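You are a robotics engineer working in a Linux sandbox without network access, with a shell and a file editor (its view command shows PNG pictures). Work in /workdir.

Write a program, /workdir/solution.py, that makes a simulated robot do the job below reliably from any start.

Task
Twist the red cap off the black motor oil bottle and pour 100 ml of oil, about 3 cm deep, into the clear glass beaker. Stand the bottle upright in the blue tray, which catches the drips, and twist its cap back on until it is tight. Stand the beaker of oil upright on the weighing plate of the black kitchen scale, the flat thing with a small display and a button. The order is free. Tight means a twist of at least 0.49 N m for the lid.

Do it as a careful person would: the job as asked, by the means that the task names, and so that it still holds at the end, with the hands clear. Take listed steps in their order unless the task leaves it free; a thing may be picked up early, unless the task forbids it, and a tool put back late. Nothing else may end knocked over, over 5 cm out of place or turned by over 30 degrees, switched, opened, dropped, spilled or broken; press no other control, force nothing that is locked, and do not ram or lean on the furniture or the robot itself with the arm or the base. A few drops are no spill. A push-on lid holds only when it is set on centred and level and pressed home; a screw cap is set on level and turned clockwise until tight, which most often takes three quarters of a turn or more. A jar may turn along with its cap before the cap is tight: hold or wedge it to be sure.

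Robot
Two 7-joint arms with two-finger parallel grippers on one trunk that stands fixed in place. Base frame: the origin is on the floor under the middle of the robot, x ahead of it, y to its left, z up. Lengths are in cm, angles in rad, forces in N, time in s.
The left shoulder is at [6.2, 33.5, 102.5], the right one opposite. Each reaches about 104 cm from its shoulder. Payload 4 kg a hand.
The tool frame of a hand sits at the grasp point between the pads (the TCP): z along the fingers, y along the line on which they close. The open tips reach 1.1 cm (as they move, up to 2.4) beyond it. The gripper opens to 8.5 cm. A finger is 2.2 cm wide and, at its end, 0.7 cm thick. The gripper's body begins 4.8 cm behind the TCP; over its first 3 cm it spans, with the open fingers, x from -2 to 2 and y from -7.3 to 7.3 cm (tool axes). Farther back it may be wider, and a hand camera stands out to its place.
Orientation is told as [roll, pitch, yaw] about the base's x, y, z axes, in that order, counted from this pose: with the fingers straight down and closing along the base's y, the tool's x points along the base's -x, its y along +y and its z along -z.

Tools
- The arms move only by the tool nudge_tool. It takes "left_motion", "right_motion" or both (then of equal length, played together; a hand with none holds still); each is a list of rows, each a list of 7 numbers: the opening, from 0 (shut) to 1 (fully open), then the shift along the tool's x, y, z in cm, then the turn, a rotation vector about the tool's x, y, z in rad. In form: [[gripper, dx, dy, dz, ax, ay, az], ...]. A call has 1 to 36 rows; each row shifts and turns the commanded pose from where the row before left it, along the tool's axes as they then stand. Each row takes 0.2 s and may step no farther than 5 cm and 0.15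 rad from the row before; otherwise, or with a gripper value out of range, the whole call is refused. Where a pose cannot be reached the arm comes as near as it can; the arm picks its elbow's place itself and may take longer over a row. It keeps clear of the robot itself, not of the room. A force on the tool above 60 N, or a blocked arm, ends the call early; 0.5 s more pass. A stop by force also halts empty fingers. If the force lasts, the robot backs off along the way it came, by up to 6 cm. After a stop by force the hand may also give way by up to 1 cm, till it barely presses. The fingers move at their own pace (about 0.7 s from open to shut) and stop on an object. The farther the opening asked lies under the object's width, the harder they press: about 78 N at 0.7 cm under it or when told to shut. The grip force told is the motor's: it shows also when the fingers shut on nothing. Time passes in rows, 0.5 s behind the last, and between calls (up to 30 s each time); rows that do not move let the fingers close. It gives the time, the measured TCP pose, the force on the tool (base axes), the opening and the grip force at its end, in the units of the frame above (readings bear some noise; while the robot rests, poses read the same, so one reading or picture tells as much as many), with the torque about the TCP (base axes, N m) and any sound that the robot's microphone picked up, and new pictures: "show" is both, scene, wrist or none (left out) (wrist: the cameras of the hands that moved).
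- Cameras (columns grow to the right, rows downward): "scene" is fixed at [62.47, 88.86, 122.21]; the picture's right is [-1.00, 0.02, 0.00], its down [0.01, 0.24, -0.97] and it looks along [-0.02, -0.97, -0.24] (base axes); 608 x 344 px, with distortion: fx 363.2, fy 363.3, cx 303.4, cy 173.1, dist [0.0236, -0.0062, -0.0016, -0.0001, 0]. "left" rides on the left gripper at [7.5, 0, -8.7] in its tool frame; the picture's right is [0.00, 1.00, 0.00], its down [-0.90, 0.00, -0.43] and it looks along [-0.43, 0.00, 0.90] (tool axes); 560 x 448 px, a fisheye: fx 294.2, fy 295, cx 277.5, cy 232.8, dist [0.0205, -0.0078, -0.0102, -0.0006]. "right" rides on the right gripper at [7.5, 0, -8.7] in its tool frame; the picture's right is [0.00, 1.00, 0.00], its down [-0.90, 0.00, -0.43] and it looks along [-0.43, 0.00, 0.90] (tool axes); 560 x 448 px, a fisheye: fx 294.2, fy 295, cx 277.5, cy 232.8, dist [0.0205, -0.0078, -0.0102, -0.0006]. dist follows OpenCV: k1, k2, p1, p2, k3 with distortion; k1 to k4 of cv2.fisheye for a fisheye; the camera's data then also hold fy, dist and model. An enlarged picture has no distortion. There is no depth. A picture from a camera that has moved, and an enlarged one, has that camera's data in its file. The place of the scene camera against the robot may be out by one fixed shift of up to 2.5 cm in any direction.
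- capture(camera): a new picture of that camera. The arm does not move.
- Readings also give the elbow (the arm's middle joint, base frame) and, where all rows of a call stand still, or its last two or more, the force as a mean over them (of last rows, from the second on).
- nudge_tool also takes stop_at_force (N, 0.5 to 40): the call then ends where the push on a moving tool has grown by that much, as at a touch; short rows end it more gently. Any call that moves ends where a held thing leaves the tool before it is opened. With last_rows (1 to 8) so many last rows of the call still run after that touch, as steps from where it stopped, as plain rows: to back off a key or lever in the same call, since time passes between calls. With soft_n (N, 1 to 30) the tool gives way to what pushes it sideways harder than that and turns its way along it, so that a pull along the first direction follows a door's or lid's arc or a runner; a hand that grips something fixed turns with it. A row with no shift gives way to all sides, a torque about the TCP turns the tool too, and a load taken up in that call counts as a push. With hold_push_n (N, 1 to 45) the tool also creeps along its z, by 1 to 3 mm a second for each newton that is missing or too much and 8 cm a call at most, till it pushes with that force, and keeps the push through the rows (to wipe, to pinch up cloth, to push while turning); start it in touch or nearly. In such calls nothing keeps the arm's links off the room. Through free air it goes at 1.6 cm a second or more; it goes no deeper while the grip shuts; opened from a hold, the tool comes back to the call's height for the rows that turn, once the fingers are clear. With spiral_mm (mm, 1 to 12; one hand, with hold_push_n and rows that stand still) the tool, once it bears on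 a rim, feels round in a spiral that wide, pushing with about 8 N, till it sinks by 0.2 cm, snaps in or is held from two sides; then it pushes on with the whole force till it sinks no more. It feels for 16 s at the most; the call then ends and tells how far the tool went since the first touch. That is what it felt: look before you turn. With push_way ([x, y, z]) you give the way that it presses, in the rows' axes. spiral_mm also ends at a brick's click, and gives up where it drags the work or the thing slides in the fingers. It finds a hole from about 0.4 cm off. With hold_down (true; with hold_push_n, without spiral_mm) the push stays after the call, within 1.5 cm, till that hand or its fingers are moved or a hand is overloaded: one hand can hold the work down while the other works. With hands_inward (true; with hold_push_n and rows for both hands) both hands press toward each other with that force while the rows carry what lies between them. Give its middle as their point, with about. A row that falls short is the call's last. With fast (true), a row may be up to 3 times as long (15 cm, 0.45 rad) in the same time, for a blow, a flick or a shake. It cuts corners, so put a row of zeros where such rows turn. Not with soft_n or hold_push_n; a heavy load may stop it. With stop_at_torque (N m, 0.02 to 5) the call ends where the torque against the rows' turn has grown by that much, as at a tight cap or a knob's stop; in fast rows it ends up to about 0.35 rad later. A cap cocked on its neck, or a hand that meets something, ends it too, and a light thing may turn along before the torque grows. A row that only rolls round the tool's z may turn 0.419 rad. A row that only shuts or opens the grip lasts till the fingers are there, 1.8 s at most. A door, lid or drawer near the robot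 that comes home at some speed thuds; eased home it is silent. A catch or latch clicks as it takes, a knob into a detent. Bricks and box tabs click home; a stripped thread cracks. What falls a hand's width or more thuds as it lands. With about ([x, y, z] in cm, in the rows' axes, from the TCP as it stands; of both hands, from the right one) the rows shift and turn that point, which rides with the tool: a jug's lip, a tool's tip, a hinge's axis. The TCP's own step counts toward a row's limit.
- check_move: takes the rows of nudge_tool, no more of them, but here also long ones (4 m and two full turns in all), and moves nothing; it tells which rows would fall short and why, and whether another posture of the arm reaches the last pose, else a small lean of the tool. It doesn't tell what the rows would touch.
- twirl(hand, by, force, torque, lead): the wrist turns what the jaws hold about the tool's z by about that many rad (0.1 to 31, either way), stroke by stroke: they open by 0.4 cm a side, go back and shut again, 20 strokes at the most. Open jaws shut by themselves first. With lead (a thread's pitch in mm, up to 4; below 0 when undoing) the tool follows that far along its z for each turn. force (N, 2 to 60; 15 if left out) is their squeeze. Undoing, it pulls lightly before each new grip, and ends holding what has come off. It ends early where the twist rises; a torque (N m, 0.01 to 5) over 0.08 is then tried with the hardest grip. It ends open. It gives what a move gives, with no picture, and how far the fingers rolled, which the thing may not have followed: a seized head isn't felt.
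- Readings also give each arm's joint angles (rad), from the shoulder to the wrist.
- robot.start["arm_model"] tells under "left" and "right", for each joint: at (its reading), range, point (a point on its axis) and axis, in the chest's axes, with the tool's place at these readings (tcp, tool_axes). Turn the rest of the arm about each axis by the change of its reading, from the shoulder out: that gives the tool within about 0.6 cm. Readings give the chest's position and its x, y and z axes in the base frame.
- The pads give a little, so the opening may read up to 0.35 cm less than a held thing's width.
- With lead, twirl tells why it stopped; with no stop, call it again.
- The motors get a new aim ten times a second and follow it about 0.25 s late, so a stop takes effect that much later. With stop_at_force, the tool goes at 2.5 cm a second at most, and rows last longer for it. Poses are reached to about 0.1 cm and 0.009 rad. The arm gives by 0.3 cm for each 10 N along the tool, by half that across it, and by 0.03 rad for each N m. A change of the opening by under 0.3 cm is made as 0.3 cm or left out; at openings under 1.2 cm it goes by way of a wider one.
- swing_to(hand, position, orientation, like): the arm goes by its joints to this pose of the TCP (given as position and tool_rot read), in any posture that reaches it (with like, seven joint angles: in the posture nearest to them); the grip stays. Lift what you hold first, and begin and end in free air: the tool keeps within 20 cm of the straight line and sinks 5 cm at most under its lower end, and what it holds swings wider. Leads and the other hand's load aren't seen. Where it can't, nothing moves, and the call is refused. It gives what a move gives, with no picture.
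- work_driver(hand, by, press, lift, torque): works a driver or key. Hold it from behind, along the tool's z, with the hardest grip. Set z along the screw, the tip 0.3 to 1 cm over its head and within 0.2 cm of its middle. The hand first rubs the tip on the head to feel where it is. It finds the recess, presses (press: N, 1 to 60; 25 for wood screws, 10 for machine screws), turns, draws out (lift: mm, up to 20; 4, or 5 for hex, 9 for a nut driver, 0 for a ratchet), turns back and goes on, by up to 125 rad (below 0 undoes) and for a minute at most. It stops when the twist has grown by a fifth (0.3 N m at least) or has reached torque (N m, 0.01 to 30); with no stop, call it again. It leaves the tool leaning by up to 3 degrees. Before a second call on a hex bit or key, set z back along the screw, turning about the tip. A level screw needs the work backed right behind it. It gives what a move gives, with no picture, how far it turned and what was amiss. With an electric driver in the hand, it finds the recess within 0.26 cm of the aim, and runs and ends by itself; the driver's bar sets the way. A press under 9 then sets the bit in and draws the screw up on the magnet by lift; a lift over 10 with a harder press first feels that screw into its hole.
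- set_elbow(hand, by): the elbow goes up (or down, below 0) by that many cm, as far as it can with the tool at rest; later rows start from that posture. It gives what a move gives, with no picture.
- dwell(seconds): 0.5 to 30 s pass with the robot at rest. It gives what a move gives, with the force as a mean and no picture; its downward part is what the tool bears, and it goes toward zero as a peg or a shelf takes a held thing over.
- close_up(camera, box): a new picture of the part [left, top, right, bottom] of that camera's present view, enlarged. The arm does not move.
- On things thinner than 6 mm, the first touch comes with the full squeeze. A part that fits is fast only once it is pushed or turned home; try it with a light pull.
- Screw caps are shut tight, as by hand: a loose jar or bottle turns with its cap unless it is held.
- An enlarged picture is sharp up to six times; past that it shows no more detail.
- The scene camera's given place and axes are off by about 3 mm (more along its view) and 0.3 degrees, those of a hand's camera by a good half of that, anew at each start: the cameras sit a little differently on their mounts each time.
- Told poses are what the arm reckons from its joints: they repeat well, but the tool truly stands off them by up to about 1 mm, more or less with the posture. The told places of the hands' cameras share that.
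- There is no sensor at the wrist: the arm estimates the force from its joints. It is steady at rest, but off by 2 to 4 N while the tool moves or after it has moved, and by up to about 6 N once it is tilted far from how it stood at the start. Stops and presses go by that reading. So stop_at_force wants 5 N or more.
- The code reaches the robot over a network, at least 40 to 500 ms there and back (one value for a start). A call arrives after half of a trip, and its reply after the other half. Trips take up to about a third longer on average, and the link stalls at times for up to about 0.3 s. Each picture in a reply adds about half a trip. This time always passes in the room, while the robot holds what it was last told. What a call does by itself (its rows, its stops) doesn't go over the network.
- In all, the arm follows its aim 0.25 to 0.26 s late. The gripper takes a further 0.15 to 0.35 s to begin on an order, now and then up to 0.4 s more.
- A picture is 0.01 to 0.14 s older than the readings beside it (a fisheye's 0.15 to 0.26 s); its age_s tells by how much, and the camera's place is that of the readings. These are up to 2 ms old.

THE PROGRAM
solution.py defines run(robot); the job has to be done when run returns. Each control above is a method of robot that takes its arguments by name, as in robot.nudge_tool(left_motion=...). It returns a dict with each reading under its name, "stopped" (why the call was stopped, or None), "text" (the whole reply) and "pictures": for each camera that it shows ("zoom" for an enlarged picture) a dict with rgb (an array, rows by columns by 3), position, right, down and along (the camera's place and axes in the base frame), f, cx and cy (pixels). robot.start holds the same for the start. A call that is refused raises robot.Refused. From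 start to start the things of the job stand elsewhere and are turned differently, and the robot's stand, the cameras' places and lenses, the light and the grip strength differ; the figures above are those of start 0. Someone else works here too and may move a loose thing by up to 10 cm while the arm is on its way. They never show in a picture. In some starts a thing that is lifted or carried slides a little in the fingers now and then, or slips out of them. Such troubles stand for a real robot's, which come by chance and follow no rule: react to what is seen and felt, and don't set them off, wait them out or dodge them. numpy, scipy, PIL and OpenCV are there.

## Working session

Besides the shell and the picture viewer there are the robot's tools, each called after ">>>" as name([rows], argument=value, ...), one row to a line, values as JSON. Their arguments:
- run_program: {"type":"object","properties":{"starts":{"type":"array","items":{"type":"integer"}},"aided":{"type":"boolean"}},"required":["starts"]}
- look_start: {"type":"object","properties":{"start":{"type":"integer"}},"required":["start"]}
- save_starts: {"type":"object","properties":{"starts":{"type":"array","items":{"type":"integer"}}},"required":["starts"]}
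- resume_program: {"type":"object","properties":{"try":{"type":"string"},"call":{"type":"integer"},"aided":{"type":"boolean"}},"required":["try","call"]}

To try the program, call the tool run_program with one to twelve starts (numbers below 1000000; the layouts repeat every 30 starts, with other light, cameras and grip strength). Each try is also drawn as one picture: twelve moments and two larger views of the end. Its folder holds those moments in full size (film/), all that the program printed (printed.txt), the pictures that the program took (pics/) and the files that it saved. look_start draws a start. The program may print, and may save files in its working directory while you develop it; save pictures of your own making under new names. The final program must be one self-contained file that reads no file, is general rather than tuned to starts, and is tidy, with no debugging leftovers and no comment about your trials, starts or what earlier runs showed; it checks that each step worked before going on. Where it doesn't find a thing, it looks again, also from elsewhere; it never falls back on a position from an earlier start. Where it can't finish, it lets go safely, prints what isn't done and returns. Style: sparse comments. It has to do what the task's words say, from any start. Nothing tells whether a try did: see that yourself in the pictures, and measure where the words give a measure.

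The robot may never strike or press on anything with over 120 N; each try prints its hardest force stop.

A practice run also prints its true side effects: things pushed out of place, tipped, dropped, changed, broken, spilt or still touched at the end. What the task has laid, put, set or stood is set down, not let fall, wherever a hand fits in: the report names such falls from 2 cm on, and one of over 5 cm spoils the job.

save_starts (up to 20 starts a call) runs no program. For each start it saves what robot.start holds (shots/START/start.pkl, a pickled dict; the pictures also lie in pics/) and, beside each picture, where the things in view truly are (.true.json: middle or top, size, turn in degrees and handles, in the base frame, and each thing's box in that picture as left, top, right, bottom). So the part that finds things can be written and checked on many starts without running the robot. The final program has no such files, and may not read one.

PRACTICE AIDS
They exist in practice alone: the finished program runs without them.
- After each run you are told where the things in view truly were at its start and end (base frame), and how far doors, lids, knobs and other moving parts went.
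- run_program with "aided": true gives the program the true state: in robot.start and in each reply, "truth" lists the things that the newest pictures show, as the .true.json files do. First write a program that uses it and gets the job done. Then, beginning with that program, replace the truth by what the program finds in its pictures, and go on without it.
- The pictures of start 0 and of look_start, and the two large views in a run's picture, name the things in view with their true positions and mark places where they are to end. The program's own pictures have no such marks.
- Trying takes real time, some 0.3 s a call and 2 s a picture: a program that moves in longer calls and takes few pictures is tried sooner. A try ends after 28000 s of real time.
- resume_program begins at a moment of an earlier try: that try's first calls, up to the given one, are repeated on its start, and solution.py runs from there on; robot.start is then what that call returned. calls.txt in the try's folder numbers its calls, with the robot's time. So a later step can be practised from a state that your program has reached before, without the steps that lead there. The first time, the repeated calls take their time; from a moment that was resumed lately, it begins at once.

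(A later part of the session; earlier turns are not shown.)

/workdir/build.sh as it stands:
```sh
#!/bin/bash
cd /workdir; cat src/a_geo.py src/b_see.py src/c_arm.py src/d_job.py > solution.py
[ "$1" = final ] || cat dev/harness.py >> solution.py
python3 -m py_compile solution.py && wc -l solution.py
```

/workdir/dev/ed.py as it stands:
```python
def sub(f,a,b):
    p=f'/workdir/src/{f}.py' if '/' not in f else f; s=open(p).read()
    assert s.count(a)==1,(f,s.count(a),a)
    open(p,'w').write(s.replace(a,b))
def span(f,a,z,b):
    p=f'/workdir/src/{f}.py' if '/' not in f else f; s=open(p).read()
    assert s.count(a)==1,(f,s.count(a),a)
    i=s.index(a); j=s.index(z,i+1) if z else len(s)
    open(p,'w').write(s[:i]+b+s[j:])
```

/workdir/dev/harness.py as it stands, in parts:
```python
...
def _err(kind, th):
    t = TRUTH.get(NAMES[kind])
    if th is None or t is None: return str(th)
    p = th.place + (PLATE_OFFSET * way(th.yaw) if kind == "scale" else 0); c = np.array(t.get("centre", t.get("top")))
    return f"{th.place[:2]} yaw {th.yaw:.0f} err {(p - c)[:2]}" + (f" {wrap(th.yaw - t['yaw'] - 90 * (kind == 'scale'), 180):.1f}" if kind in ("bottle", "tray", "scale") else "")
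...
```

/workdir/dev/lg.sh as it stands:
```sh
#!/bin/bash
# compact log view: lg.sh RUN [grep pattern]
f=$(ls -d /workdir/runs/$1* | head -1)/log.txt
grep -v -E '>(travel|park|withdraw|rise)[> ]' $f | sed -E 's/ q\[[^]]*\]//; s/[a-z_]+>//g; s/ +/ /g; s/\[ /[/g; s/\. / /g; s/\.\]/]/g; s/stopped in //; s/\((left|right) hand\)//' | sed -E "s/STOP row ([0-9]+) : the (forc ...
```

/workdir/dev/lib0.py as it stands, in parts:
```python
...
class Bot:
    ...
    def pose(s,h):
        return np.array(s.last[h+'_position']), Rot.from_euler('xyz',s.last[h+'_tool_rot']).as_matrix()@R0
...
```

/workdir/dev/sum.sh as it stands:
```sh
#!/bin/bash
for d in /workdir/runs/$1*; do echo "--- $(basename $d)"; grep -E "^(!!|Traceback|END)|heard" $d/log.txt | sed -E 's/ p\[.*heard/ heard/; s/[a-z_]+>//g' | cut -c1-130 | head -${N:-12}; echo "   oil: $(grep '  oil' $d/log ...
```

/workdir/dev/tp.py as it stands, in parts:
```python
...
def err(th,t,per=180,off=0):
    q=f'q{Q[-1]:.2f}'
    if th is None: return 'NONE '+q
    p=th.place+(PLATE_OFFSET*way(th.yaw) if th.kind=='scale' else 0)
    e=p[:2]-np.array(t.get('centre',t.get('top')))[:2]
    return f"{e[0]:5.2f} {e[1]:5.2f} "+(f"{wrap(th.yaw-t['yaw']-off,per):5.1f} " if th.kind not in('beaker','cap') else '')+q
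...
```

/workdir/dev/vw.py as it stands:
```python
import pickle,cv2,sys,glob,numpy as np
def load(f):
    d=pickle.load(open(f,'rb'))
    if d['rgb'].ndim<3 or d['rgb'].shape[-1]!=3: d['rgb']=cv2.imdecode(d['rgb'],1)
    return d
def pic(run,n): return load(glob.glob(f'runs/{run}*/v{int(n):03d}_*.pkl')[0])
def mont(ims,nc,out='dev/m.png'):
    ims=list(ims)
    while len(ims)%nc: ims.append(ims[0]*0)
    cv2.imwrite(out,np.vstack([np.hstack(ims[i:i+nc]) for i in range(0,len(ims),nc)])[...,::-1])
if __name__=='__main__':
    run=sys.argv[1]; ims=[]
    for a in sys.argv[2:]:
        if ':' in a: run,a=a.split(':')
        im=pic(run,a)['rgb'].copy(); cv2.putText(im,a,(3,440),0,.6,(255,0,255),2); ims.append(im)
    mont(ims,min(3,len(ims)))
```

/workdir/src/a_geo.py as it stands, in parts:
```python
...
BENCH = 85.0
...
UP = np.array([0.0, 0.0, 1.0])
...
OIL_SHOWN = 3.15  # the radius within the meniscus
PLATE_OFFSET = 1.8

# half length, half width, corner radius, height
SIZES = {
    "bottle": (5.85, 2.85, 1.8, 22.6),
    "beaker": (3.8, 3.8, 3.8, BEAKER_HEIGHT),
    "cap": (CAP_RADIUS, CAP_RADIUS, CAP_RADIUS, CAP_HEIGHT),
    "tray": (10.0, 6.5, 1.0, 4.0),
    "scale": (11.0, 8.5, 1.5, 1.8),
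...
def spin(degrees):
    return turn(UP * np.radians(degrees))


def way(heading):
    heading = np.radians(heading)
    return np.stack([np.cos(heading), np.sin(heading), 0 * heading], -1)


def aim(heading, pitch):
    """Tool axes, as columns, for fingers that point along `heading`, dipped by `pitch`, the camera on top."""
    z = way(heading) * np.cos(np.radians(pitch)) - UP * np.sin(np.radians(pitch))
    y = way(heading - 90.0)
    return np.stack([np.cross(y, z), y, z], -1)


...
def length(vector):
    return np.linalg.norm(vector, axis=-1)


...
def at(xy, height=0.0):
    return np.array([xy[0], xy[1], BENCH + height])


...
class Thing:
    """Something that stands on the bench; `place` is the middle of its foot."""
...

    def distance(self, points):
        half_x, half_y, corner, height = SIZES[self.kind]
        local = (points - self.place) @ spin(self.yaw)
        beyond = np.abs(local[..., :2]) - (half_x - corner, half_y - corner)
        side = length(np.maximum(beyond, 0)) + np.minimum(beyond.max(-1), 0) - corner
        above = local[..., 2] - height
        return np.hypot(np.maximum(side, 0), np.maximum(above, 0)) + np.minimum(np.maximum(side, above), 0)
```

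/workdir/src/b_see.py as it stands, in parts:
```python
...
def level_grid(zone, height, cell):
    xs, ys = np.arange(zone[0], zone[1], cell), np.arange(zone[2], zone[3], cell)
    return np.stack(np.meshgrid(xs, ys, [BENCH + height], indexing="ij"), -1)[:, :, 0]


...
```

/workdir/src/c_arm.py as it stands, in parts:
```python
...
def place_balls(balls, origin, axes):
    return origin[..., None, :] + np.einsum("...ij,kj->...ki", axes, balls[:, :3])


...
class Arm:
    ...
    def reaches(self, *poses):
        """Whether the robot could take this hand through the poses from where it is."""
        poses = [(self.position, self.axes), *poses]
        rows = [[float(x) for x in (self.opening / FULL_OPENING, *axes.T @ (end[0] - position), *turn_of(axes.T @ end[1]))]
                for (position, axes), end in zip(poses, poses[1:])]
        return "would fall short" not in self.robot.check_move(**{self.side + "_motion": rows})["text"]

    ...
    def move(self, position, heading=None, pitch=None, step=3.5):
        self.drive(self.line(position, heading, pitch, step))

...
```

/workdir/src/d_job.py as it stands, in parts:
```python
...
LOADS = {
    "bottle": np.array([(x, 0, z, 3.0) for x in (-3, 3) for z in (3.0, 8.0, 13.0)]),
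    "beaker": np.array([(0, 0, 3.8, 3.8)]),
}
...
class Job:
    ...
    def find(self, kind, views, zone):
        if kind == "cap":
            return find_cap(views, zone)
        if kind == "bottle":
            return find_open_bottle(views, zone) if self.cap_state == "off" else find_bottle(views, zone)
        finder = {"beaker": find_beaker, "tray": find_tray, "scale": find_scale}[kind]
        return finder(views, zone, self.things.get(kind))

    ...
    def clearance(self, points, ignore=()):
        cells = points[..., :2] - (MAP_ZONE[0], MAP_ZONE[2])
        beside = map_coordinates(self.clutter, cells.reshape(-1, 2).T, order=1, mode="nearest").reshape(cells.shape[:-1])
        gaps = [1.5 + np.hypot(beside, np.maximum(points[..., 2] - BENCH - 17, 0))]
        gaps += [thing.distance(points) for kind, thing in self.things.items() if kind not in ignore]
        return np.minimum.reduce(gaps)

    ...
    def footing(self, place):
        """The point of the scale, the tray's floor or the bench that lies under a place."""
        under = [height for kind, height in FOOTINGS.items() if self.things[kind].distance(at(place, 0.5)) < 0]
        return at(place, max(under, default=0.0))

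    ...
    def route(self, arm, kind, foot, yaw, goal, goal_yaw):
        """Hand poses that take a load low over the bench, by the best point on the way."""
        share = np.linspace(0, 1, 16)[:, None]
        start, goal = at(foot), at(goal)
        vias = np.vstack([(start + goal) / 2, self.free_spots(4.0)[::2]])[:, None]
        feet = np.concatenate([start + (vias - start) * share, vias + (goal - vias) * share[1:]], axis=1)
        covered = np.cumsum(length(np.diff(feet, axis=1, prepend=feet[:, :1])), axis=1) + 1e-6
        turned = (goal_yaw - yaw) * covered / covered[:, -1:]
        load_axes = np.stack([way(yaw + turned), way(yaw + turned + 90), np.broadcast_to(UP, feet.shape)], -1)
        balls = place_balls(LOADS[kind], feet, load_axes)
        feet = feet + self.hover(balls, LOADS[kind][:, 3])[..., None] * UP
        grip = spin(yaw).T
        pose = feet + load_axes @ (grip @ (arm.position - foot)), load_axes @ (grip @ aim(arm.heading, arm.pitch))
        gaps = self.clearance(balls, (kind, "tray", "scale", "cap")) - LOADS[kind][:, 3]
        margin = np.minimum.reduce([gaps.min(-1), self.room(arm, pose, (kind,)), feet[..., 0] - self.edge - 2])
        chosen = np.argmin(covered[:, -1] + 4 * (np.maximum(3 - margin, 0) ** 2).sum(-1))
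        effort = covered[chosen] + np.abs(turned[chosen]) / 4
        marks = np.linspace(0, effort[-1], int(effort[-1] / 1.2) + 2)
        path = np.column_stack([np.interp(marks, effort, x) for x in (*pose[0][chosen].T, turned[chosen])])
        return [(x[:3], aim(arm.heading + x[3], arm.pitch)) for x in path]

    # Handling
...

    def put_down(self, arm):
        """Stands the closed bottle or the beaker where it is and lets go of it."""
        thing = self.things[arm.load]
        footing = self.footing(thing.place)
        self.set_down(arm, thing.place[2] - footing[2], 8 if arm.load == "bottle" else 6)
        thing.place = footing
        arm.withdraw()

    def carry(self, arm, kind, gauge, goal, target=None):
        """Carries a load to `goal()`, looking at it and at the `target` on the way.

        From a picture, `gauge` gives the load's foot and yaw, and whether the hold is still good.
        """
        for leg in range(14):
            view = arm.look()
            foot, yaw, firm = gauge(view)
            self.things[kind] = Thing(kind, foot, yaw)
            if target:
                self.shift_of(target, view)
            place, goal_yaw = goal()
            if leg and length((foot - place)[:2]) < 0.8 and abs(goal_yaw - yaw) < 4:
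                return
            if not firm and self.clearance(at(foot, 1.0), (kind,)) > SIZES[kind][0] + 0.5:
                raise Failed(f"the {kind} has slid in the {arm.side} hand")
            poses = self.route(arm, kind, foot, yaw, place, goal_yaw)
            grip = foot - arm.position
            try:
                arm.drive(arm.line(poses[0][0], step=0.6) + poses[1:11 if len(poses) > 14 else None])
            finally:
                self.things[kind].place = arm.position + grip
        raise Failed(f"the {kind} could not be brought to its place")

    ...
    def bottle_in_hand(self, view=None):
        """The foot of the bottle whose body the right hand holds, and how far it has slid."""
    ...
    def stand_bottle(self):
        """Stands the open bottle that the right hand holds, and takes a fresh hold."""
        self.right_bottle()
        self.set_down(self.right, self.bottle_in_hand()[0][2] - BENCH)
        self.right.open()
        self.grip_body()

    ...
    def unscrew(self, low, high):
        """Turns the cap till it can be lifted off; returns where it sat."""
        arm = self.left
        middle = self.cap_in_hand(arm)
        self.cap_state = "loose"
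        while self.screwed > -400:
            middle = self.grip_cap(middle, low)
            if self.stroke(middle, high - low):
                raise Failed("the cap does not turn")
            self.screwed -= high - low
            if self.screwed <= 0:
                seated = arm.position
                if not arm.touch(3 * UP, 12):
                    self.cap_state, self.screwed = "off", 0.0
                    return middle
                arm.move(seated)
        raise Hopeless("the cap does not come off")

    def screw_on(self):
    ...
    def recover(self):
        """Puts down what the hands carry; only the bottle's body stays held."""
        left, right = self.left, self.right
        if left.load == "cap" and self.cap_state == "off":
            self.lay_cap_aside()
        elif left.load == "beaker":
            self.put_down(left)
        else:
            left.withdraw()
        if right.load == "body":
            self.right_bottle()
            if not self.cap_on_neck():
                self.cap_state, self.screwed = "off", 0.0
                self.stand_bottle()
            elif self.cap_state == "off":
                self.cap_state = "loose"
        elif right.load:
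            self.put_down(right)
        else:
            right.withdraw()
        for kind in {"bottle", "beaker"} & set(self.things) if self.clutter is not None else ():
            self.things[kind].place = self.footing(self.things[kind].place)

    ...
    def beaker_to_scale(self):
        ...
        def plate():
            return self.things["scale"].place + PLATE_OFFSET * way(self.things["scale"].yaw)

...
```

View /workdir/dev/m.png

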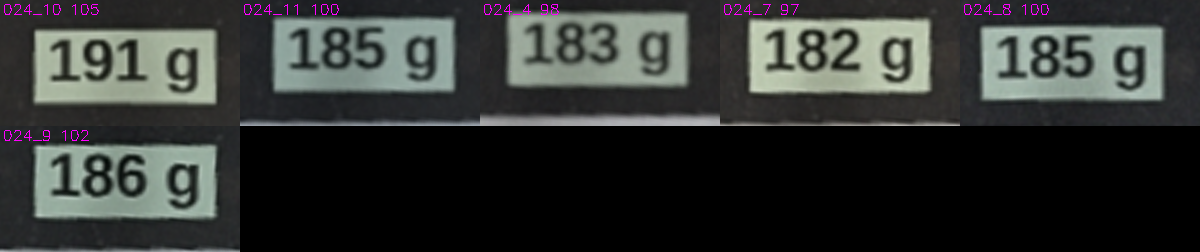

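>>> run_program(starts=[12,13,14,15,16,17,18,19], aided=true)

```text
start 12: the program ran to its end; ended at 470 s after 326 calls; force stops 0; side effects: none; picture: runs/025_start12/film.png
truly, at the start (base frame, cm): motor oil bottle middle [61.9, -14.1, 96.1], turned -25.0 degrees; lab beaker middle [66.0, 11.6, 89.7], turned 23.0 degrees; bolt tray top [53.7, -32.9, 85.2], turned -66.0 degrees; kitchen scale pan top [73.8, 29.0, 86.8], turned -90.0 degrees; lid middle [61.9, -14.1, 106.5], turned -25.0 degrees; blue bolt tray middle [53.7, -32.9, 87.0], turned -66.0 degrees; kitchen scale tare button middle [63.4, 23.5, 86.9], slid to -0.0 (shut 0.0, open 0.2)
truly, at the end (base frame, cm): motor oil bottle middle [53.7, -33.0, 96.5], turned 114.0 degrees; lab beaker middle [73.5, 29.3, 91.5], turned 40.0 degrees; bolt tray top [53.7, -32.9, 85.2], turned -66.0 degrees; kitchen scale pan top [73.8, 29.0, 86.8], turned -90.0 degrees; lid middle [53.7, -33.0, 106.9], turned 84.0 degrees
truly, parts that move: kitchen scale tare button slides from 0 (shut) to 2 (open) mm: -0 at the start, -0 to -0 on the way, -0 at the end; vice jaw slides from 0 (shut) to 80 (open) mm: 0 at the start, 0 to 0 on the way, 0 at the end; vice screw bar turns from 0 (shut) to 200 (open) degrees: 0 at the start, 0 to 0 on the way, 0 at the end

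start 13: the program ran to its end; ended at 427 s after 349 calls; force stops 0; side effects: none; picture: runs/025_start13/film.png
truly, at the start (base frame, cm): motor oil bottle middle [66.2, -12.6, 96.1], turned -14.0 degrees; lab beaker middle [65.4, 2.6, 89.7], turned -92.0 degrees; bolt tray top [55.7, -43.1, 85.2], turned 144.0 degrees; kitchen scale pan top [64.6, 29.0, 86.8], turned -90.0 degrees; lid middle [66.2, -12.6, 106.5], turned -14.0 degrees; kitchen scale tare button middle [54.2, 23.5, 86.9], slid to -0.0 (shut 0.0, open 0.2)
truly, at the end (base frame, cm): motor oil bottle middle [55.6, -42.9, 96.5], turned 144.0 degrees; lab beaker middle [64.3, 29.5, 91.5], turned -68.0 degrees; bolt tray top [55.7, -43.1, 85.2], turned 144.0 degrees; kitchen scale pan top [64.6, 29.0, 86.8], turned -90.0 degrees; lid middle [55.6, -42.9, 106.9], turned 126.0 degrees
truly, parts that move: kitchen scale tare button slides from 0 (shut) to 2 (open) mm: -0 at the start, -0 to -0 on the way, -0 at the end; vice jaw slides from 0 (shut) to 80 (open) mm: 0 at the start, 0 to 0 on the way, 0 at the end; vice screw bar turns from 0 (shut) to 200 (open) degrees: 0 at the start, 0 to 0 on the way, 0 at the end

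start 14: the program ran to its end; ended at 394 s after 341 calls; force stops 0; side effects: none; picture: runs/025_start14/film.png
truly, at the start (base frame, cm): motor oil bottle middle [66.0, -18.2, 96.1], turned 175.0 degrees; lab beaker middle [48.5, 13.2, 89.7], turned 27.0 degrees; bolt tray top [52.4, -45.5, 85.2], turned 91.0 degrees; kitchen scale pan top [71.8, 29.0, 86.8], turned -90.0 degrees; lid middle [66.0, -18.2, 106.5], turned 174.0 degrees; blue bolt tray middle [52.4, -45.5, 87.0], turned 91.0 degrees; kitchen scale tare button middle [61.4, 23.5, 86.9], slid to -0.0 (shut 0.0, open 0.2)
truly, at the end (base frame, cm): motor oil bottle middle [52.4, -45.4, 96.5], turned -87.0 degrees; lab beaker middle [71.5, 29.2, 91.5], turned 49.0 degrees; kitchen scale pan top [71.8, 29.0, 86.8], turned -90.0 degrees; lid middle [52.4, -45.4, 107.0], turned -104.0 degrees
truly, parts that move: kitchen scale tare button slides from 0 (shut) to 2 (open) mm: -0 at the start, -0 to -0 on the way, -0 at the end; vice jaw slides from 0 (shut) to 80 (open) mm: 0 at the start, 0 to 0 on the way, 0 at the end; vice screw bar turns from 0 (shut) to 200 (open) degrees: 0 at the start, 0 to 0 on the way, 0 at the end

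start 15: the program ran to its end; ended at 530 s after 319 calls; force stops 0; side effects: none; picture: runs/025_start15/film.png
truly, at the start (base frame, cm): motor oil bottle middle [62.9, -10.8, 96.1], turned 101.0 degrees; lab beaker middle [63.3, 9.2, 89.7], turned 70.0 degrees; bolt tray top [56.7, -40.3, 85.2], turned -83.0 degrees; kitchen scale pan top [76.8, 24.0, 86.8], turned -90.0 degrees; lid middle [62.9, -10.8, 106.5], turned 101.0 degrees; kitchen scale tare button middle [66.4, 18.5, 86.9], slid to -0.0 (shut 0.0, open 0.2)
truly, at the end (base frame, cm): motor oil bottle middle [56.6, -40.6, 96.5], turned 98.0 degrees; lab beaker middle [76.8, 24.0, 91.5], turned 86.0 degrees; bolt tray top [56.7, -40.3, 85.2], turned -83.0 degrees; kitchen scale pan top [76.8, 24.0, 86.8], turned -90.0 degrees; lid middle [56.6, -40.6, 106.9], turned 80.0 degrees
truly, parts that move: kitchen scale tare button slides from 0 (shut) to 2 (open) mm: -0 at the start, -0 to -0 on the way, -0 at the end; vice jaw slides from 0 (shut) to 80 (open) mm: 0 at the start, 0 to 0 on the way, 0 at the end; vice screw bar turns from 0 (shut) to 200 (open) degrees: 0 at the start, 0 to 0 on the way, 0 at the end

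start 16: the program ran to its end; ended at 469 s after 326 calls; force stops 0; side effects: none; picture: runs/025_start16/film.png
truly, at the start (base frame, cm): motor oil bottle middle [68.7, -5.6, 96.1], turned 112.0 degrees; lab beaker middle [65.1, 9.0, 89.7], turned 146.0 degrees; bolt tray top [56.5, -40.9, 85.2], turned 138.0 degrees; kitchen scale pan top [69.1, 29.0, 86.8], turned -90.0 degrees; lid middle [68.7, -5.6, 106.5], turned 112.0 degrees; kitchen scale tare button middle [58.7, 23.5, 86.9], slid to -0.0 (shut 0.0, open 0.2)
truly, at the end (base frame, cm): motor oil bottle middle [56.5, -40.9, 96.5], turned 139.0 degrees; lab beaker middle [69.5, 29.2, 91.5], turned 164.0 degrees; kitchen scale pan top [69.1, 29.0, 86.8], turned -90.0 degrees; lid middle [56.5, -40.9, 106.9], turned 105.0 degrees
truly, parts that move: kitchen scale tare button slides from 0 (shut) to 2 (open) mm: -0 at the start, -0 to -0 on the way, -0 at the end; vice jaw slides from 0 (shut) to 80 (open) mm: 0 at the start, 0 to 0 on the way, 0 at the end; vice screw bar turns from 0 (shut) to 200 (open) degrees: 0 at the start, 0 to 0 on the way, 0 at the end

start 17: the program ran to its end; ended at 397 s after 350 calls; force stops 0; side effects: none; picture: runs/025_start17/film.png
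truly, at the start (base frame, cm): motor oil bottle middle [56.4, 1.8, 96.1], turned -20.0 degrees; lab beaker middle [62.7, 12.6, 89.7], turned 8.0 degrees; bolt tray top [53.5, -36.5, 85.2], turned 78.0 degrees; kitchen scale pan top [73.7, 34.0, 86.8], turned -90.0 degrees; lid middle [56.4, 1.8, 106.5], turned -20.0 degrees
truly, at the end (base frame, cm): motor oil bottle middle [53.4, -36.4, 96.5], turned 79.0 degrees; lab beaker middle [73.1, 34.0, 91.5], turned 27.0 degrees; kitchen scale pan top [73.7, 34.0, 86.8], turned -90.0 degrees; lid middle [53.4, -36.4, 106.9], turned 54.0 degrees
truly, parts that move: kitchen scale tare button slides from 0 (shut) to 2 (open) mm: -0 at the start, -0 to -0 on the way, -0 at the end; vice jaw slides from 0 (shut) to 80 (open) mm: 0 at the start, 0 to 0 on the way, 0 at the end; vice screw bar turns from 0 (shut) to 200 (open) degrees: 0 at the start, 0 to 0 on the way, 0 at the end

start 18: the program ran to its end; ended at 386 s after 347 calls; force stops 0; side effects: none; picture: runs/025_start18/film.png
truly, at the start (base frame, cm): motor oil bottle middle [69.4, -1.5, 96.1], turned -156.0 degrees; lab beaker middle [55.8, 14.3, 89.7], turned 34.0 degrees; bolt tray top [58.6, -23.5, 85.2], turned 59.0 degrees; kitchen scale pan top [65.5, 34.0, 86.8], turned -90.0 degrees; lid middle [69.4, -1.5, 106.5], turned -156.0 degrees; blue bolt tray middle [58.6, -23.5, 87.0], turned 59.0 degrees; kitchen scale tare button middle [55.1, 28.5, 86.9], slid to -0.0 (shut 0.0, open 0.2)
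truly, at the end (base frame, cm): motor oil bottle middle [58.5, -23.7, 96.5], turned -121.0 degrees; lab beaker middle [65.3, 33.9, 91.5], turned 55.0 degrees; kitchen scale pan top [65.5, 34.0, 86.8], turned -90.0 degrees; lid middle [58.5, -23.7, 106.9], turned -127.0 degrees
truly, parts that move: kitchen scale tare button slides from 0 (shut) to 2 (open) mm: -0 at the start, -0 to -0 on the way, -0 at the end; vice jaw slides from 0 (shut) to 80 (open) mm: 0 at the start, 0 to 0 on the way, 0 at the end; vice screw bar turns from 0 (shut) to 200 (open) degrees: 0 at the start, 0 to 0 on the way, 0 at the end

start 19: the program ran to its end; ended at 521 s after 310 calls; force stops 0; side effects: scale was pushed out of place; picture: runs/025_start19/film.png
truly, at the start (base frame, cm): motor oil bottle middle [57.1, -0.7, 96.1], turned -27.0 degrees; lab beaker middle [59.8, 16.7, 89.7], turned 132.0 degrees; bolt tray top [68.8, -46.6, 85.2], turned 106.0 degrees; kitchen scale pan top [81.8, 31.1, 86.8], turned -90.0 degrees; lid middle [57.1, -0.7, 106.5], turned -27.0 degrees
truly, at the end (base frame, cm): motor oil bottle middle [68.4, -46.2, 96.5], turned -75.0 degrees; lab beaker middle [90.6, 36.9, 91.5], turned 158.0 degrees; kitchen scale pan top [90.6, 36.8, 86.8], turned -94.0 degrees; lid middle [68.4, -46.2, 106.9], turned -85.0 degrees
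truly, parts that move: kitchen scale tare button slides from 0 (shut) to 2 (open) mm: -0 at the start, -0 to -0 on the way, -0 at the end; vice jaw slides from 0 (shut) to 80 (open) mm: 0 at the start, 0 to 0 on the way, 0 at the end; vice screw bar turns from 0 (shut) to 200 (open) degrees: 0 at the start, 0 to 0 on the way, 0 at the end; degreaser spray trigger turns from 0 (shut) to 20 (open) degrees: -0 at the start, -0 to -0 on the way, -0 at the end; start key slides from 0 (shut) to 2 (open) mm: -0 at the start, -0 to -0 on the way, -0 at the end
```

```bash
cd /workdir; dev/sum.sh 025
```

```text
--- 025_start12
END
   oil: 19 35 43 47 57 68 81 86 88 91 91 96 102 99 
--- 025_start13
END
   oil: 14 33 37 31 39 45 51 59 69 73 75 77 81 88 94 95 97 98 100 103 100 
--- 025_start14
END
   oil: 7 28 35 36 36 43 54 62 63 66 74 80 85 84 86 88 88 91 95 100 95 
--- 025_start15
END
   oil: 22 38 45 54 72 85 93 96 98 100 107 107 
--- 025_start16
END
   oil: 9 33 39 43 49 65 81 84 81 86 89 93 95 99 105 103 
--- 025_start17
END
   oil: 30 45 47 47 49 57 68 75 76 76 76 79 83 87 91 93 93 94 96 101 98 
--- 025_start18
END
   oil: 28 49 52 48 52 55 60 68 77 81 82 81 82 83 87 92 93 95 96 98 100 102 100 
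--- 025_start19
!! MOVED kitchen scale pan [82.5 31.6 86.8] [90.7 36.8 87.3]
END
   oil: 20 34 43 54 70 84 91 94 96 100 105 103 
```

```bash
cd /workdir && W=190 dev/lg.sh 025_start19 | sed -n '/== beaker_to_scale/,$p'; sed -n '/== beaker_to_scale/,$p' runs/025_start19/log.txt | grep -o "^#[0-9]* look left" | tr '\n' ' '
```

```text
== beaker_to_scale after call 281
#282 look left survey
#283 look right survey
 find beaker [59.25 16.65] yaw 0 err [-0.55 -0.05]
 find scale [79.57 31.62] yaw 1 err [-0.43 0.54] 0.7
#284 check reaches every row is in reach
#287 look left approach
 find beaker [59.8 16.85] yaw 0 err [-0 0.15]
#288 t=474.9 L move n1 p[55.97 18.01 97.97] w8.51 F[-0 1 0] T[-0.14 -0.11 -0.08]
#289 t=480.6 L touch n24 p[59.75 16.79 92.3 ] w8.51 F[-0 1 1] T[0.09 -0.19 -0.13]
#290 t=482.1 L open n1 p[59.74 16.79 92.33] w7.03 F[0 0 0] T[0.01 -0.07 -0.03]
#291 look left carry beaker tool[-1.44 0.05 2.21] tilt 0 yaw 132.0
 find_oil [59.84 16.92 85.51] [0.04 0.22 0.51]
 find scale [79.57 31.62] yaw 1 err [-0.43 0.54] 0.7
#292 t=486.0 L carry n11 p[67.93 22.11 94.94] w7.03 F[-3 -4 2] T[-0.14 -0.17 -0.09]
#293 look left carry beaker tool[-3.24 0.06 3.89] tilt 2 yaw 140.0
 find_oil [67.43 22.32 85.5 ] [-0.07 0.22 0.3 ]
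 find scale [79.57 31.62] yaw 1 err [-1.13 0.04] 0.7
#294 t=491.6 L carry n15 p[76.29 27.96 97.29] w7.07 F[-0 1 -3] T[-0.04 -0.11 -0.17]
!! MOVED kitchen scale pan [82.5 31.6 86.8] [90.7 36.8 87.3]
#295 look left carry beaker tool[-3.58 0.18 3.7 ] tilt 6 yaw 147.0
 find_oil [75.38 28.19 88.01] [-0.12 0.29 0.51]
 find scale [88.78 37.3 ] yaw -4 err [-0.12 0.38] 0.2
#296 t=495.5 L carry n11 p[85.19 33.29 97.09] w7.03 F[-1 -0 -2] T[0.1 -0.33 -0.02]
#297 look left carry beaker tool[-3.5 0.1 3.76] tilt 6 yaw 153.0
 find_oil [84.23 33.44 87.49] [-0.27 0.24 0.19]
 find scale [88.78 37.3 ] yaw -4 err [-0.02 0.38] 0.2
#298 t=498.8 L carry n8 p[91.56 37.21 97.54] w7.03 F[-1 -0 -3] T[0 -0.32 -0.12]
#299 look left carry beaker tool[-3.53 0.18 3.68] tilt 6 yaw 157.0
 find_oil [90.57 37.21 87.94] [-0.23 0.21 0.14]
 find scale None
#300 t=501.6 L touch n9 p[91.6 37.06 96.99] w7.03 F[0 0 1] T[0.07 -0.18 -0.13] STOP 6 force
#301 t=503.7 L touch n7 p[91.56 37.06 96.97] w7.03 F[1 0 1] T[0.05 -0.05 -0.2 ] STOP 6 force
#304 look left beaker_to_scale
 find scale [88.78 37.3 ] yaw -4 err [-0.02 0.38] 0.2
 find_oil [90.46 37.21 86.73] [-0.14 0.31 -0.07]
== clear_hands after call 304
END
#282 look left #287 look left #291 look left #293 look left #295 look left #297 look left #299 look left #304 look left 
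```

View /workdir/runs/025_start19/film.png

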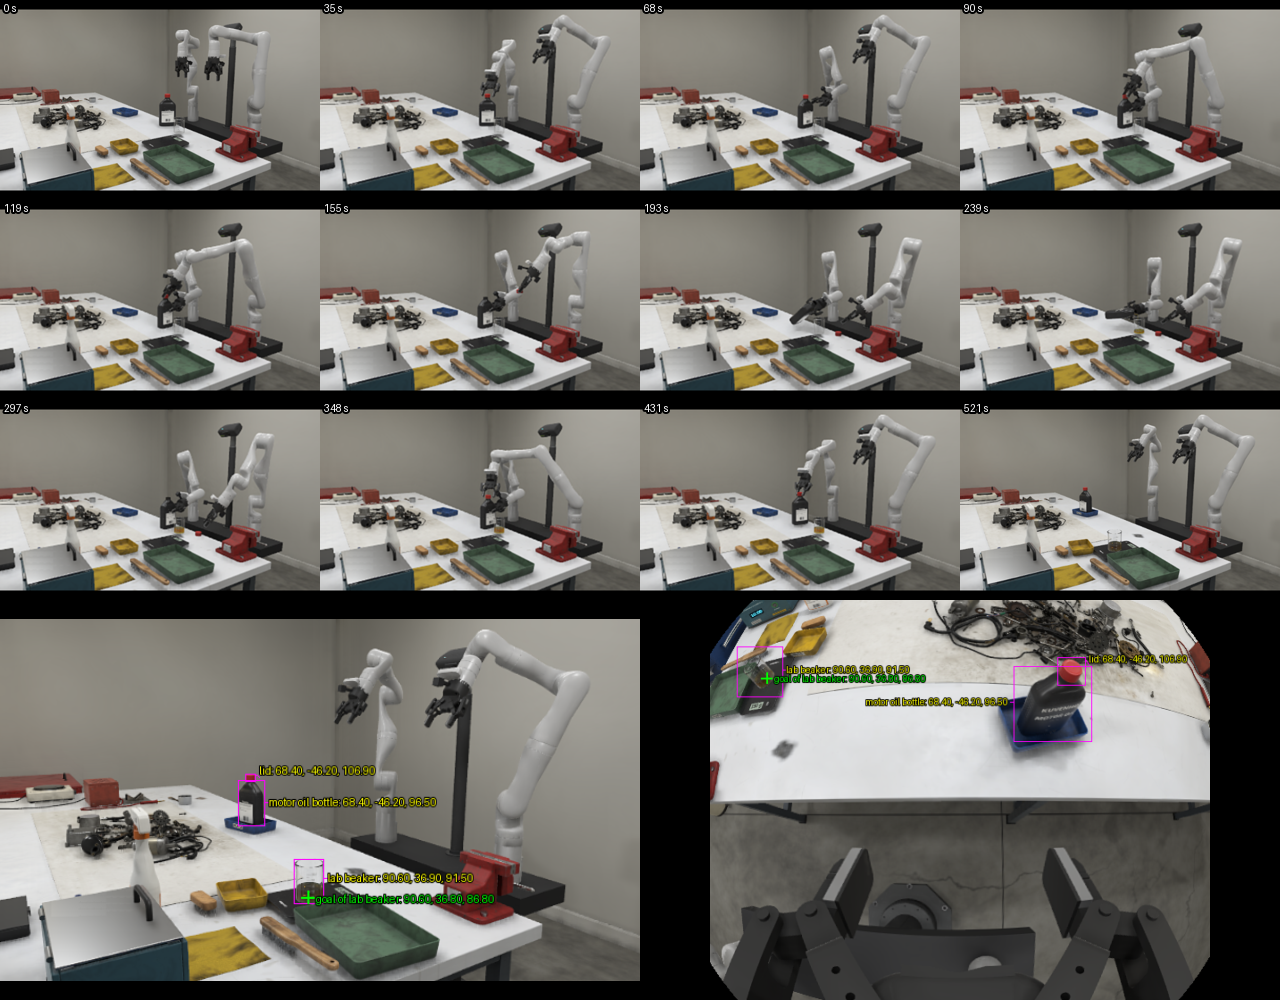

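```bash
cd /workdir && python3 - <<'E'
import sys; sys.path.insert(0,'dev')
from ed import *
sub('a_geo','PLATE_OFFSET = 1.8\n','PLATE, BUTTON = np.array([1.8, 0.0, 0.0]), np.array([-8.6, -5.5, 0.0])  # in the scale\'s axes\n')
sub('a_geo','''    def distance(self, points):''','''    def part(self, offset):
        return self.place + spin(self.yaw) @ offset

    def distance(self, points):''')
sub('/workdir/dev/harness.py','PLATE_OFFSET * way','1.8 * way')
sub('/workdir/dev/tp.py','PLATE_OFFSET*way','1.8*way')
sub('d_job','''            return self.things["scale"].place + PLATE_OFFSET * way(self.things["scale"].yaw)''','''            return self.things["scale"].part(PLATE)''')
sub('d_job','''        """Hand poses that take a load low over the bench, by the best point on the way."""''',
'''        """Hand poses for the next leg of a load's way, low over the bench and by the best point on it."""''')
sub('d_job','''        gaps = self.clearance(balls, (kind, "tray", "scale", "cap")) - LOADS[kind][:, 3]
''','''        scale = self.things["scale"]
        gaps = np.minimum(self.clearance(balls, (kind, "tray", "scale", "cap")),
                          length((balls - scale.part(BUTTON))[..., :2]) + 1) - LOADS[kind][:, 3]
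''')
sub('d_job','''        path = np.column_stack([np.interp(marks, effort, x) for x in (*pose[0][chosen].T, turned[chosen])])
        return [(x[:3], aim(arm.heading + x[3], arm.pitch)) for x in path]
''','''        brink = np.abs(scale.distance(feet[chosen] * (1, 1, 0) + scale.place * UP) - 2) < 3
        path = np.column_stack([np.interp(marks, effort, x) for x in (*pose[0][chosen].T, turned[chosen], brink)])
        # legs are short over the scale's edge, where a load that has sunk would push it
        spent = np.cumsum(1 + 2.5 * path[:, 4])
        count = len(path) if spent[-1] - spent[0] < 13 else np.searchsorted(spent - spent[0], 10.6)
        return [(x[:3], aim(arm.heading + x[3], arm.pitch)) for x in path[:count]]
''')
sub('d_job','poses[1:11 if len(poses) > 14 else None])','poses[1:])')
sub('d_job','''            if not firm and self.clearance(at(foot, 1.0), (kind,)) > SIZES[kind][0] + 0.5:
''','''            if not firm and self.footing(foot)[2] == BENCH:
''')
sub('d_job','for leg in range(14):','for leg in range(20):')
sub('d_job','''    def put_down(self, arm):''','''    def make_room(self, arm, kind):
        """Draws a load away from whatever it may be touching or overhanging."""
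        thing = self.things[kind]
        if self.footing(thing.place)[2] > BENCH:
            return
        shifts = level_grid((-7, 7.1, -7, 7.1), -BENCH, 1.0).reshape(-1, 3)
        balls = place_balls(LOADS[kind] * (1, 1, 0, 1), at(thing.place, 1.0) + shifts, spin(thing.yaw))
        room = (self.clearance(balls, (kind,)) - LOADS[kind][:, 3]).min(-1)
        room = np.minimum(room, thing.place[0] + shifts[:, 0] - self.edge - SIZES[kind][0])
        shift = shifts[np.argmax(np.minimum(room, 2.5) - 0.2 * length(shifts))]
        if shift.any():
            shift = shift + max(BENCH + 0.6 - thing.place[2], 0) * UP
            arm.move(arm.position + shift, step=0.8)
            thing.place = thing.place + shift

    def put_down(self, arm):''')
sub('d_job','''        elif left.load == "beaker":
            self.put_down(left)
''','''        elif left.load == "beaker":
            self.make_room(left, "beaker")
            self.put_down(left)
''')
sub('d_job','''                self.cap_state, self.screwed = "off", 0.0
                self.stand_bottle()
''','''                self.cap_state, self.screwed = "off", 0.0
                self.things["bottle"] = Thing("bottle", self.bottle_in_hand()[0], right.heading)
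                self.make_room(right, "bottle")
                self.stand_bottle()
''')
sub('d_job','''        elif right.load:
            self.put_down(right)
''','''        elif right.load:
            self.make_room(right, "bottle")
            self.put_down(right)
''')
E
./build.sh
python3 - <<'E'
import sys,glob; sys.path.insert(0,'/workdir/dev')
import os; os.chdir('/workdir')
from vw import load
for dd in sorted(glob.glob('runs/025*')):
    T={}
    for f in sorted(glob.glob(dd+'/v00[0-9]_*.pkl'))[:2]:
        for t in load(f)['truth']: T[t['name']]=t.get('centre',t.get('top'))[:2]
    print(dd[5:],[T.get(n) for n in('motor oil bottle','lab beaker','bolt tray','kitchen scale pan')])
E
echo '{"run":"025_start19","step":"beaker_to_scale"}' > dev/resume.json
```

```text
1490 solution.py
025_start12 [[61.9, -14.1], [66.0, 11.6], [53.7, -32.9], [73.8, 29.0]]
025_start13 [[66.2, -12.6], [65.4, 2.6], [55.7, -43.1], [64.6, 29.0]]
025_start14 [[66.0, -18.2], [48.5, 13.2], [52.4, -45.5], [71.8, 29.0]]
025_start15 [[62.9, -10.8], [63.3, 9.2], [56.7, -40.3], [76.8, 24.0]]
025_start16 [[68.7, -5.6], [65.1, 9.0], [56.5, -40.9], [69.1, 29.0]]
025_start17 [[56.4, 1.8], [62.7, 12.6], [53.5, -36.5], [73.7, 34.0]]
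025_start18 [[69.4, -1.5], [55.8, 14.3], [58.6, -23.5], [65.5, 34.0]]
025_start19 [[57.1, -0.7], [59.8, 16.7], [68.8, -46.6], [81.8, 31.1]]
```

>>> resume_program(try="025_start19", call=281, aided=true)

```text
start 19: the program ran to its end; ended at 581 s after 69 calls; force stops 0; side effects: none; picture: runs/026_start19/film.png
truly, at the start (base frame, cm): motor oil bottle middle [57.1, -0.7, 96.1], turned -27.0 degrees; lab beaker middle [59.8, 16.7, 89.7], turned 132.0 degrees; bolt tray top [68.8, -46.6, 85.2], turned 106.0 degrees; kitchen scale pan top [81.8, 31.1, 86.8], turned -90.0 degrees; lid middle [57.1, -0.7, 106.5], turned -27.0 degrees
truly, at the end (base frame, cm): motor oil bottle middle [68.4, -46.2, 96.5], turned -75.0 degrees; lab beaker middle [82.6, 31.9, 91.5], turned 162.0 degrees; kitchen scale pan top [81.8, 31.1, 86.8], turned -90.0 degrees; lid middle [68.4, -46.2, 106.9], turned -85.0 degrees
truly, parts that move: kitchen scale tare button slides from 0 (shut) to 2 (open) mm: -0 at the start, -0 to -0 on the way, -0 at the end; vice jaw slides from 0 (shut) to 80 (open) mm: 0 at the start, 0 to 0 on the way, 0 at the end; vice screw bar turns from 0 (shut) to 200 (open) degrees: 0 at the start, 0 to 0 on the way, 0 at the end
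```

```bash
cd /workdir && rm dev/resume.json; W=170 dev/lg.sh 026
```

```text
== beaker_to_scale after call 281
#282 look left survey
#283 look right survey
 find beaker [59.3 16.65] yaw 0 err [-0.5 -0.05]
 find scale [79.57 31.62] yaw 1 err [-0.43 0.54] 0.7
#284 check reaches every row is in reach
#287 look left approach
 find beaker [59.8 16.9] yaw 0 err [-0 0.2]
#288 t=474.5 L move n1 p[55.94 18.05 98.05] w8.51 F[1 1 0] T[-0.07 -0.05 -0.18]
#289 t=480.2 L touch n24 p[59.8 16.8 92.38] w8.51 F[-0 0 0] T[0.01 -0.06 -0.17]
#290 t=481.8 L open n1 p[59.77 16.8 92.39] w7.03 F[0 0 0] T[0.04 -0.04 -0.07]
#291 look left carry beaker tool[-1.5 0.06 2.23] tilt 0 yaw 132.0
 find_oil [59.85 16.93 85.51] [0.05 0.23 0.51]
 find scale [79.57 31.62] yaw 1 err [-0.43 0.54] 0.7
#292 t=485.7 L carry n11 p[70.22 17.77 94.74] w7.03 F[-1 0 -1] T[-0.05 -0.33 -0.19]
#293 look left carry beaker tool[-3 0.14 2.82] tilt 0 yaw 141.0
 find_oil [69.47 18.01 86.41] [0.07 0.21 0.41]
 find scale [79.57 31.62] yaw 1 err [-0.43 0.54] 0.7
#294 t=489.0 L carry n8 p[74.79 18.94 96.25] w6.99 F[-0 -1 -2] T[0.15 -0.39 -0.09]
#295 look left carry beaker tool[-3.12 0.07 2.88] tilt 1 yaw 146.0
 find_oil [73.95 19.19 87.87] [0.05 0.19 0.47]
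 find scale [79.57 31.62] yaw 1 err [-0.43 0.54] 0.7
#296 t=491.6 L carry n4 p[76.33 21.68 96.3 ] w6.99 F[-1 -1 -2] T[0.07 -0.28 0.02]
#297 look left carry beaker tool[-3.04 0.11 2.87] tilt 1 yaw 147.0
 find_oil [75.53 21.93 87.72] [0.03 0.23 0.22]
 find scale [82.47 33.91] yaw -90 err [0.67 1.01] 89.8
!! FAILED the beaker has slid in the left hand
#298 t=494.7 L move n7 p[74.31 16.66 96.38] w6.99 F[0 2 -2] T[-0.12 -0.23 -0.35]
#299 t=495.8 L move n1 p[74.25 16.6 95.42] w6.99 F[0 1 -1] T[-0.1 -0.03 -0.17]
#300 t=498.4 L touch n11 p[74.36 16.61 93.89] w6.99 F[-0 1 1] T[0.05 -0.19 -0.23] STOP 8 force
== beaker_to_scale after call 303
#307 look left survey
#308 look right survey
 find beaker None
 find scale [82.47 33.91] yaw -90 err [0.67 1.01] 89.8
#313 look left survey
#314 look right survey
 find beaker None
#319 look left survey
#320 look right survey
 find beaker [73.5 16.95] yaw 0 err [0 0.35]
#325 check reaches every row is in reach
#328 look left approach
 find beaker [73.5 16.8] yaw 0 err [0 0.2]
#329 t=542.9 L move n1 p[69.61 17.69 98.05] w8.51 F[-1 0 0] T[0 -0.13 -0.15]
#330 t=548.6 L touch n24 p[73.51 16.82 92.35] w8.51 F[-0 -0 2] T[-0.01 -0.1 -0.06]
#331 t=550.1 L open n1 p[73.49 16.8 92.34] w6.88 F[-0 -1 2] T[0.05 -0.06 -0.06]
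#332 look left carry beaker tool[-1.41 0.08 2.23] tilt 0 yaw 148.0
 find_oil [73.54 16.96 85.45] [-0.06 0.26 0.45]
 find scale [82.47 33.91] yaw -90 err [0.67 1.01] 89.8
#333 t=553.0 L carry n6 p[75.04 19.35 94.73] w6.88 F[-1 -1 -1] T[0.11 -0.25 -0.12]
#334 look left carry beaker tool[-1.45 0.03 2.19] tilt 0 yaw 150.0
 find_oil [75.06 19.48 87.81] [-0.04 0.18 0.41]
 find scale [82.47 33.91] yaw -90 err [0.67 1.01] 89.8
#335 t=555.6 L carry n4 p[76.47 21.79 94.84] w6.88 F[-0 -0 -2] T[0.19 -0.16 -0.16]
#336 look left carry beaker tool[-1.34 0.07 2.16] tilt 0 yaw 152.0
 find_oil [76.56 21.94 87.77] [-0.04 0.24 0.17]
 find scale [82.47 33.91] yaw -90 err [0.67 1.01] 89.8
#337 t=558.5 L carry n6 p[78.93 26.09 94.95] w6.88 F[-0 -1 -2] T[0.14 -0.23 -0.03]
#338 look left carry beaker tool[-1.4 0.09 2.13] tilt 0 yaw 156.0
 find_oil [78.97 26.23 87.73] [-0.03 0.23 0.03]
 find scale [82.47 33.91] yaw -90 err [0.67 1.01] 89.8
#339 t=562.0 L carry n8 p[82.42 32.02 95.14] w6.88 F[0 -0 -2] T[0.02 -0.18 -0.08]
#340 look left carry beaker tool[-1.4 0.11 2.12] tilt 0 yaw 161.0
 find_oil [82.49 32.14 87.89] [-0.01 0.24 -0.01]
 find scale None
#341 t=565.1 L touch n9 p[82.46 31.98 94.14] w6.88 F[-0 1 1] T[0.04 -0.11 -0.22] STOP 7 force
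#344 look left beaker_to_scale
 find scale None
 find_oil [82.49 32.09 86.67] [-0.11 0.19 -0.13]
== clear_hands after call 344
END
```

```bash
cd /workdir && python3 dev/vw.py 026 295 297 307 308 313 340; grep -c "find.*None" runs/02[345]*/log.txt | tr '\n' ' '; grep -B1 "find.*None" runs/02[345]*/log.txt | grep -v "^--" | sed -E 's/runs\///; s/\/log.txt.//' | cut -c1-110 | paste - - | awk '{print $1,$4,$5,$(NF-2),$(NF-1),$NF}' | sed -E 's/[a-z_]+>([a-z_]+>[a-z_]+)/\1/' | head -40
```

```text
runs/023_start1/log.txt:3 runs/023_start2/log.txt:3 runs/023_start3/log.txt:4 runs/023_start4/log.txt:0 runs/024_start10/log.txt:7 runs/024_start11/log.txt:4 runs/024_start4/log.txt:4 runs/024_start7/log.txt:7 runs/024_start8/log.txt:4 runs/024_start9/log.txt:3 runs/025_start12/log.txt:4 runs/025_start13/log.txt:5 runs/025_start14/log.txt:4 runs/025_start15/log.txt:1 runs/025_start16/log.txt:3 runs/025_start17/log.txt:5 runs/025_start18/log.txt:6 runs/025_start19/log.txt:2 023_start1 63.12 -40.68 find tray None
023_start1 10.59 85.55] find scale None
023_start1 29.36 87.89] find scale None
023_start2 64.41 -20.01 find tray None
023_start2 12.99 85.24] find scale None
023_start2 29.15 87.82] find scale None
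023_start3 -1.43 85.45] find scale None
023_start3 8.14 86.08] find scale None
023_start3 17.72 87.45] find scale None
023_start3 24.42 87.95] find scale None
024_start10 55.55 -13.53 find tray None
024_start10 52.61 -21.23 find tray None
024_start10 49.86 -29.07 find tray None
024_start10 14.88 85.42] find scale None
024_start10 24.4 87.74] find scale None
024_start10 34.06 87.63] find scale None
024_start10#309 beaker_to_scale 024_start10 find scale None
024_start11 60.46 10.48 find tray None
024_start11 60.91 0.82 find tray None
024_start11 29.24 87.28] find scale None
024_start11#325 beaker_to_scale 024_start11 find scale None
024_start4 [ 54.01 find beaker None
024_start4 59.46 -1.6 find tray None
024_start4 6.49 84.88] find scale None
024_start4 27.24 87.61] find scale None
024_start7 [ 67.19 find beaker None
024_start7#304 bottle_to_tray>survey 024_start7 find beaker None
024_start7 64.39 -22.82 find tray None
024_start7 67.14 -32.55 find tray None
024_start7#338 beaker_to_scale>survey 024_start7 find beaker None
024_start7#344 beaker_to_scale>survey 024_start7 find beaker None
024_start7 29.23 87.85] find scale None
024_start8 62.52 -17.33 find tray None
024_start8 63.07 -25.14 find tray None
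024_start8 63.53 -32. find tray None
024_start8 34.54 87.85] find scale None
024_start9 60.44 -40.57 find tray None
024_start9 11.06 85.27] find scale None
024_start9 28.86 87.68] find scale None
025_start12 57.19 -16.02 find tray None
```

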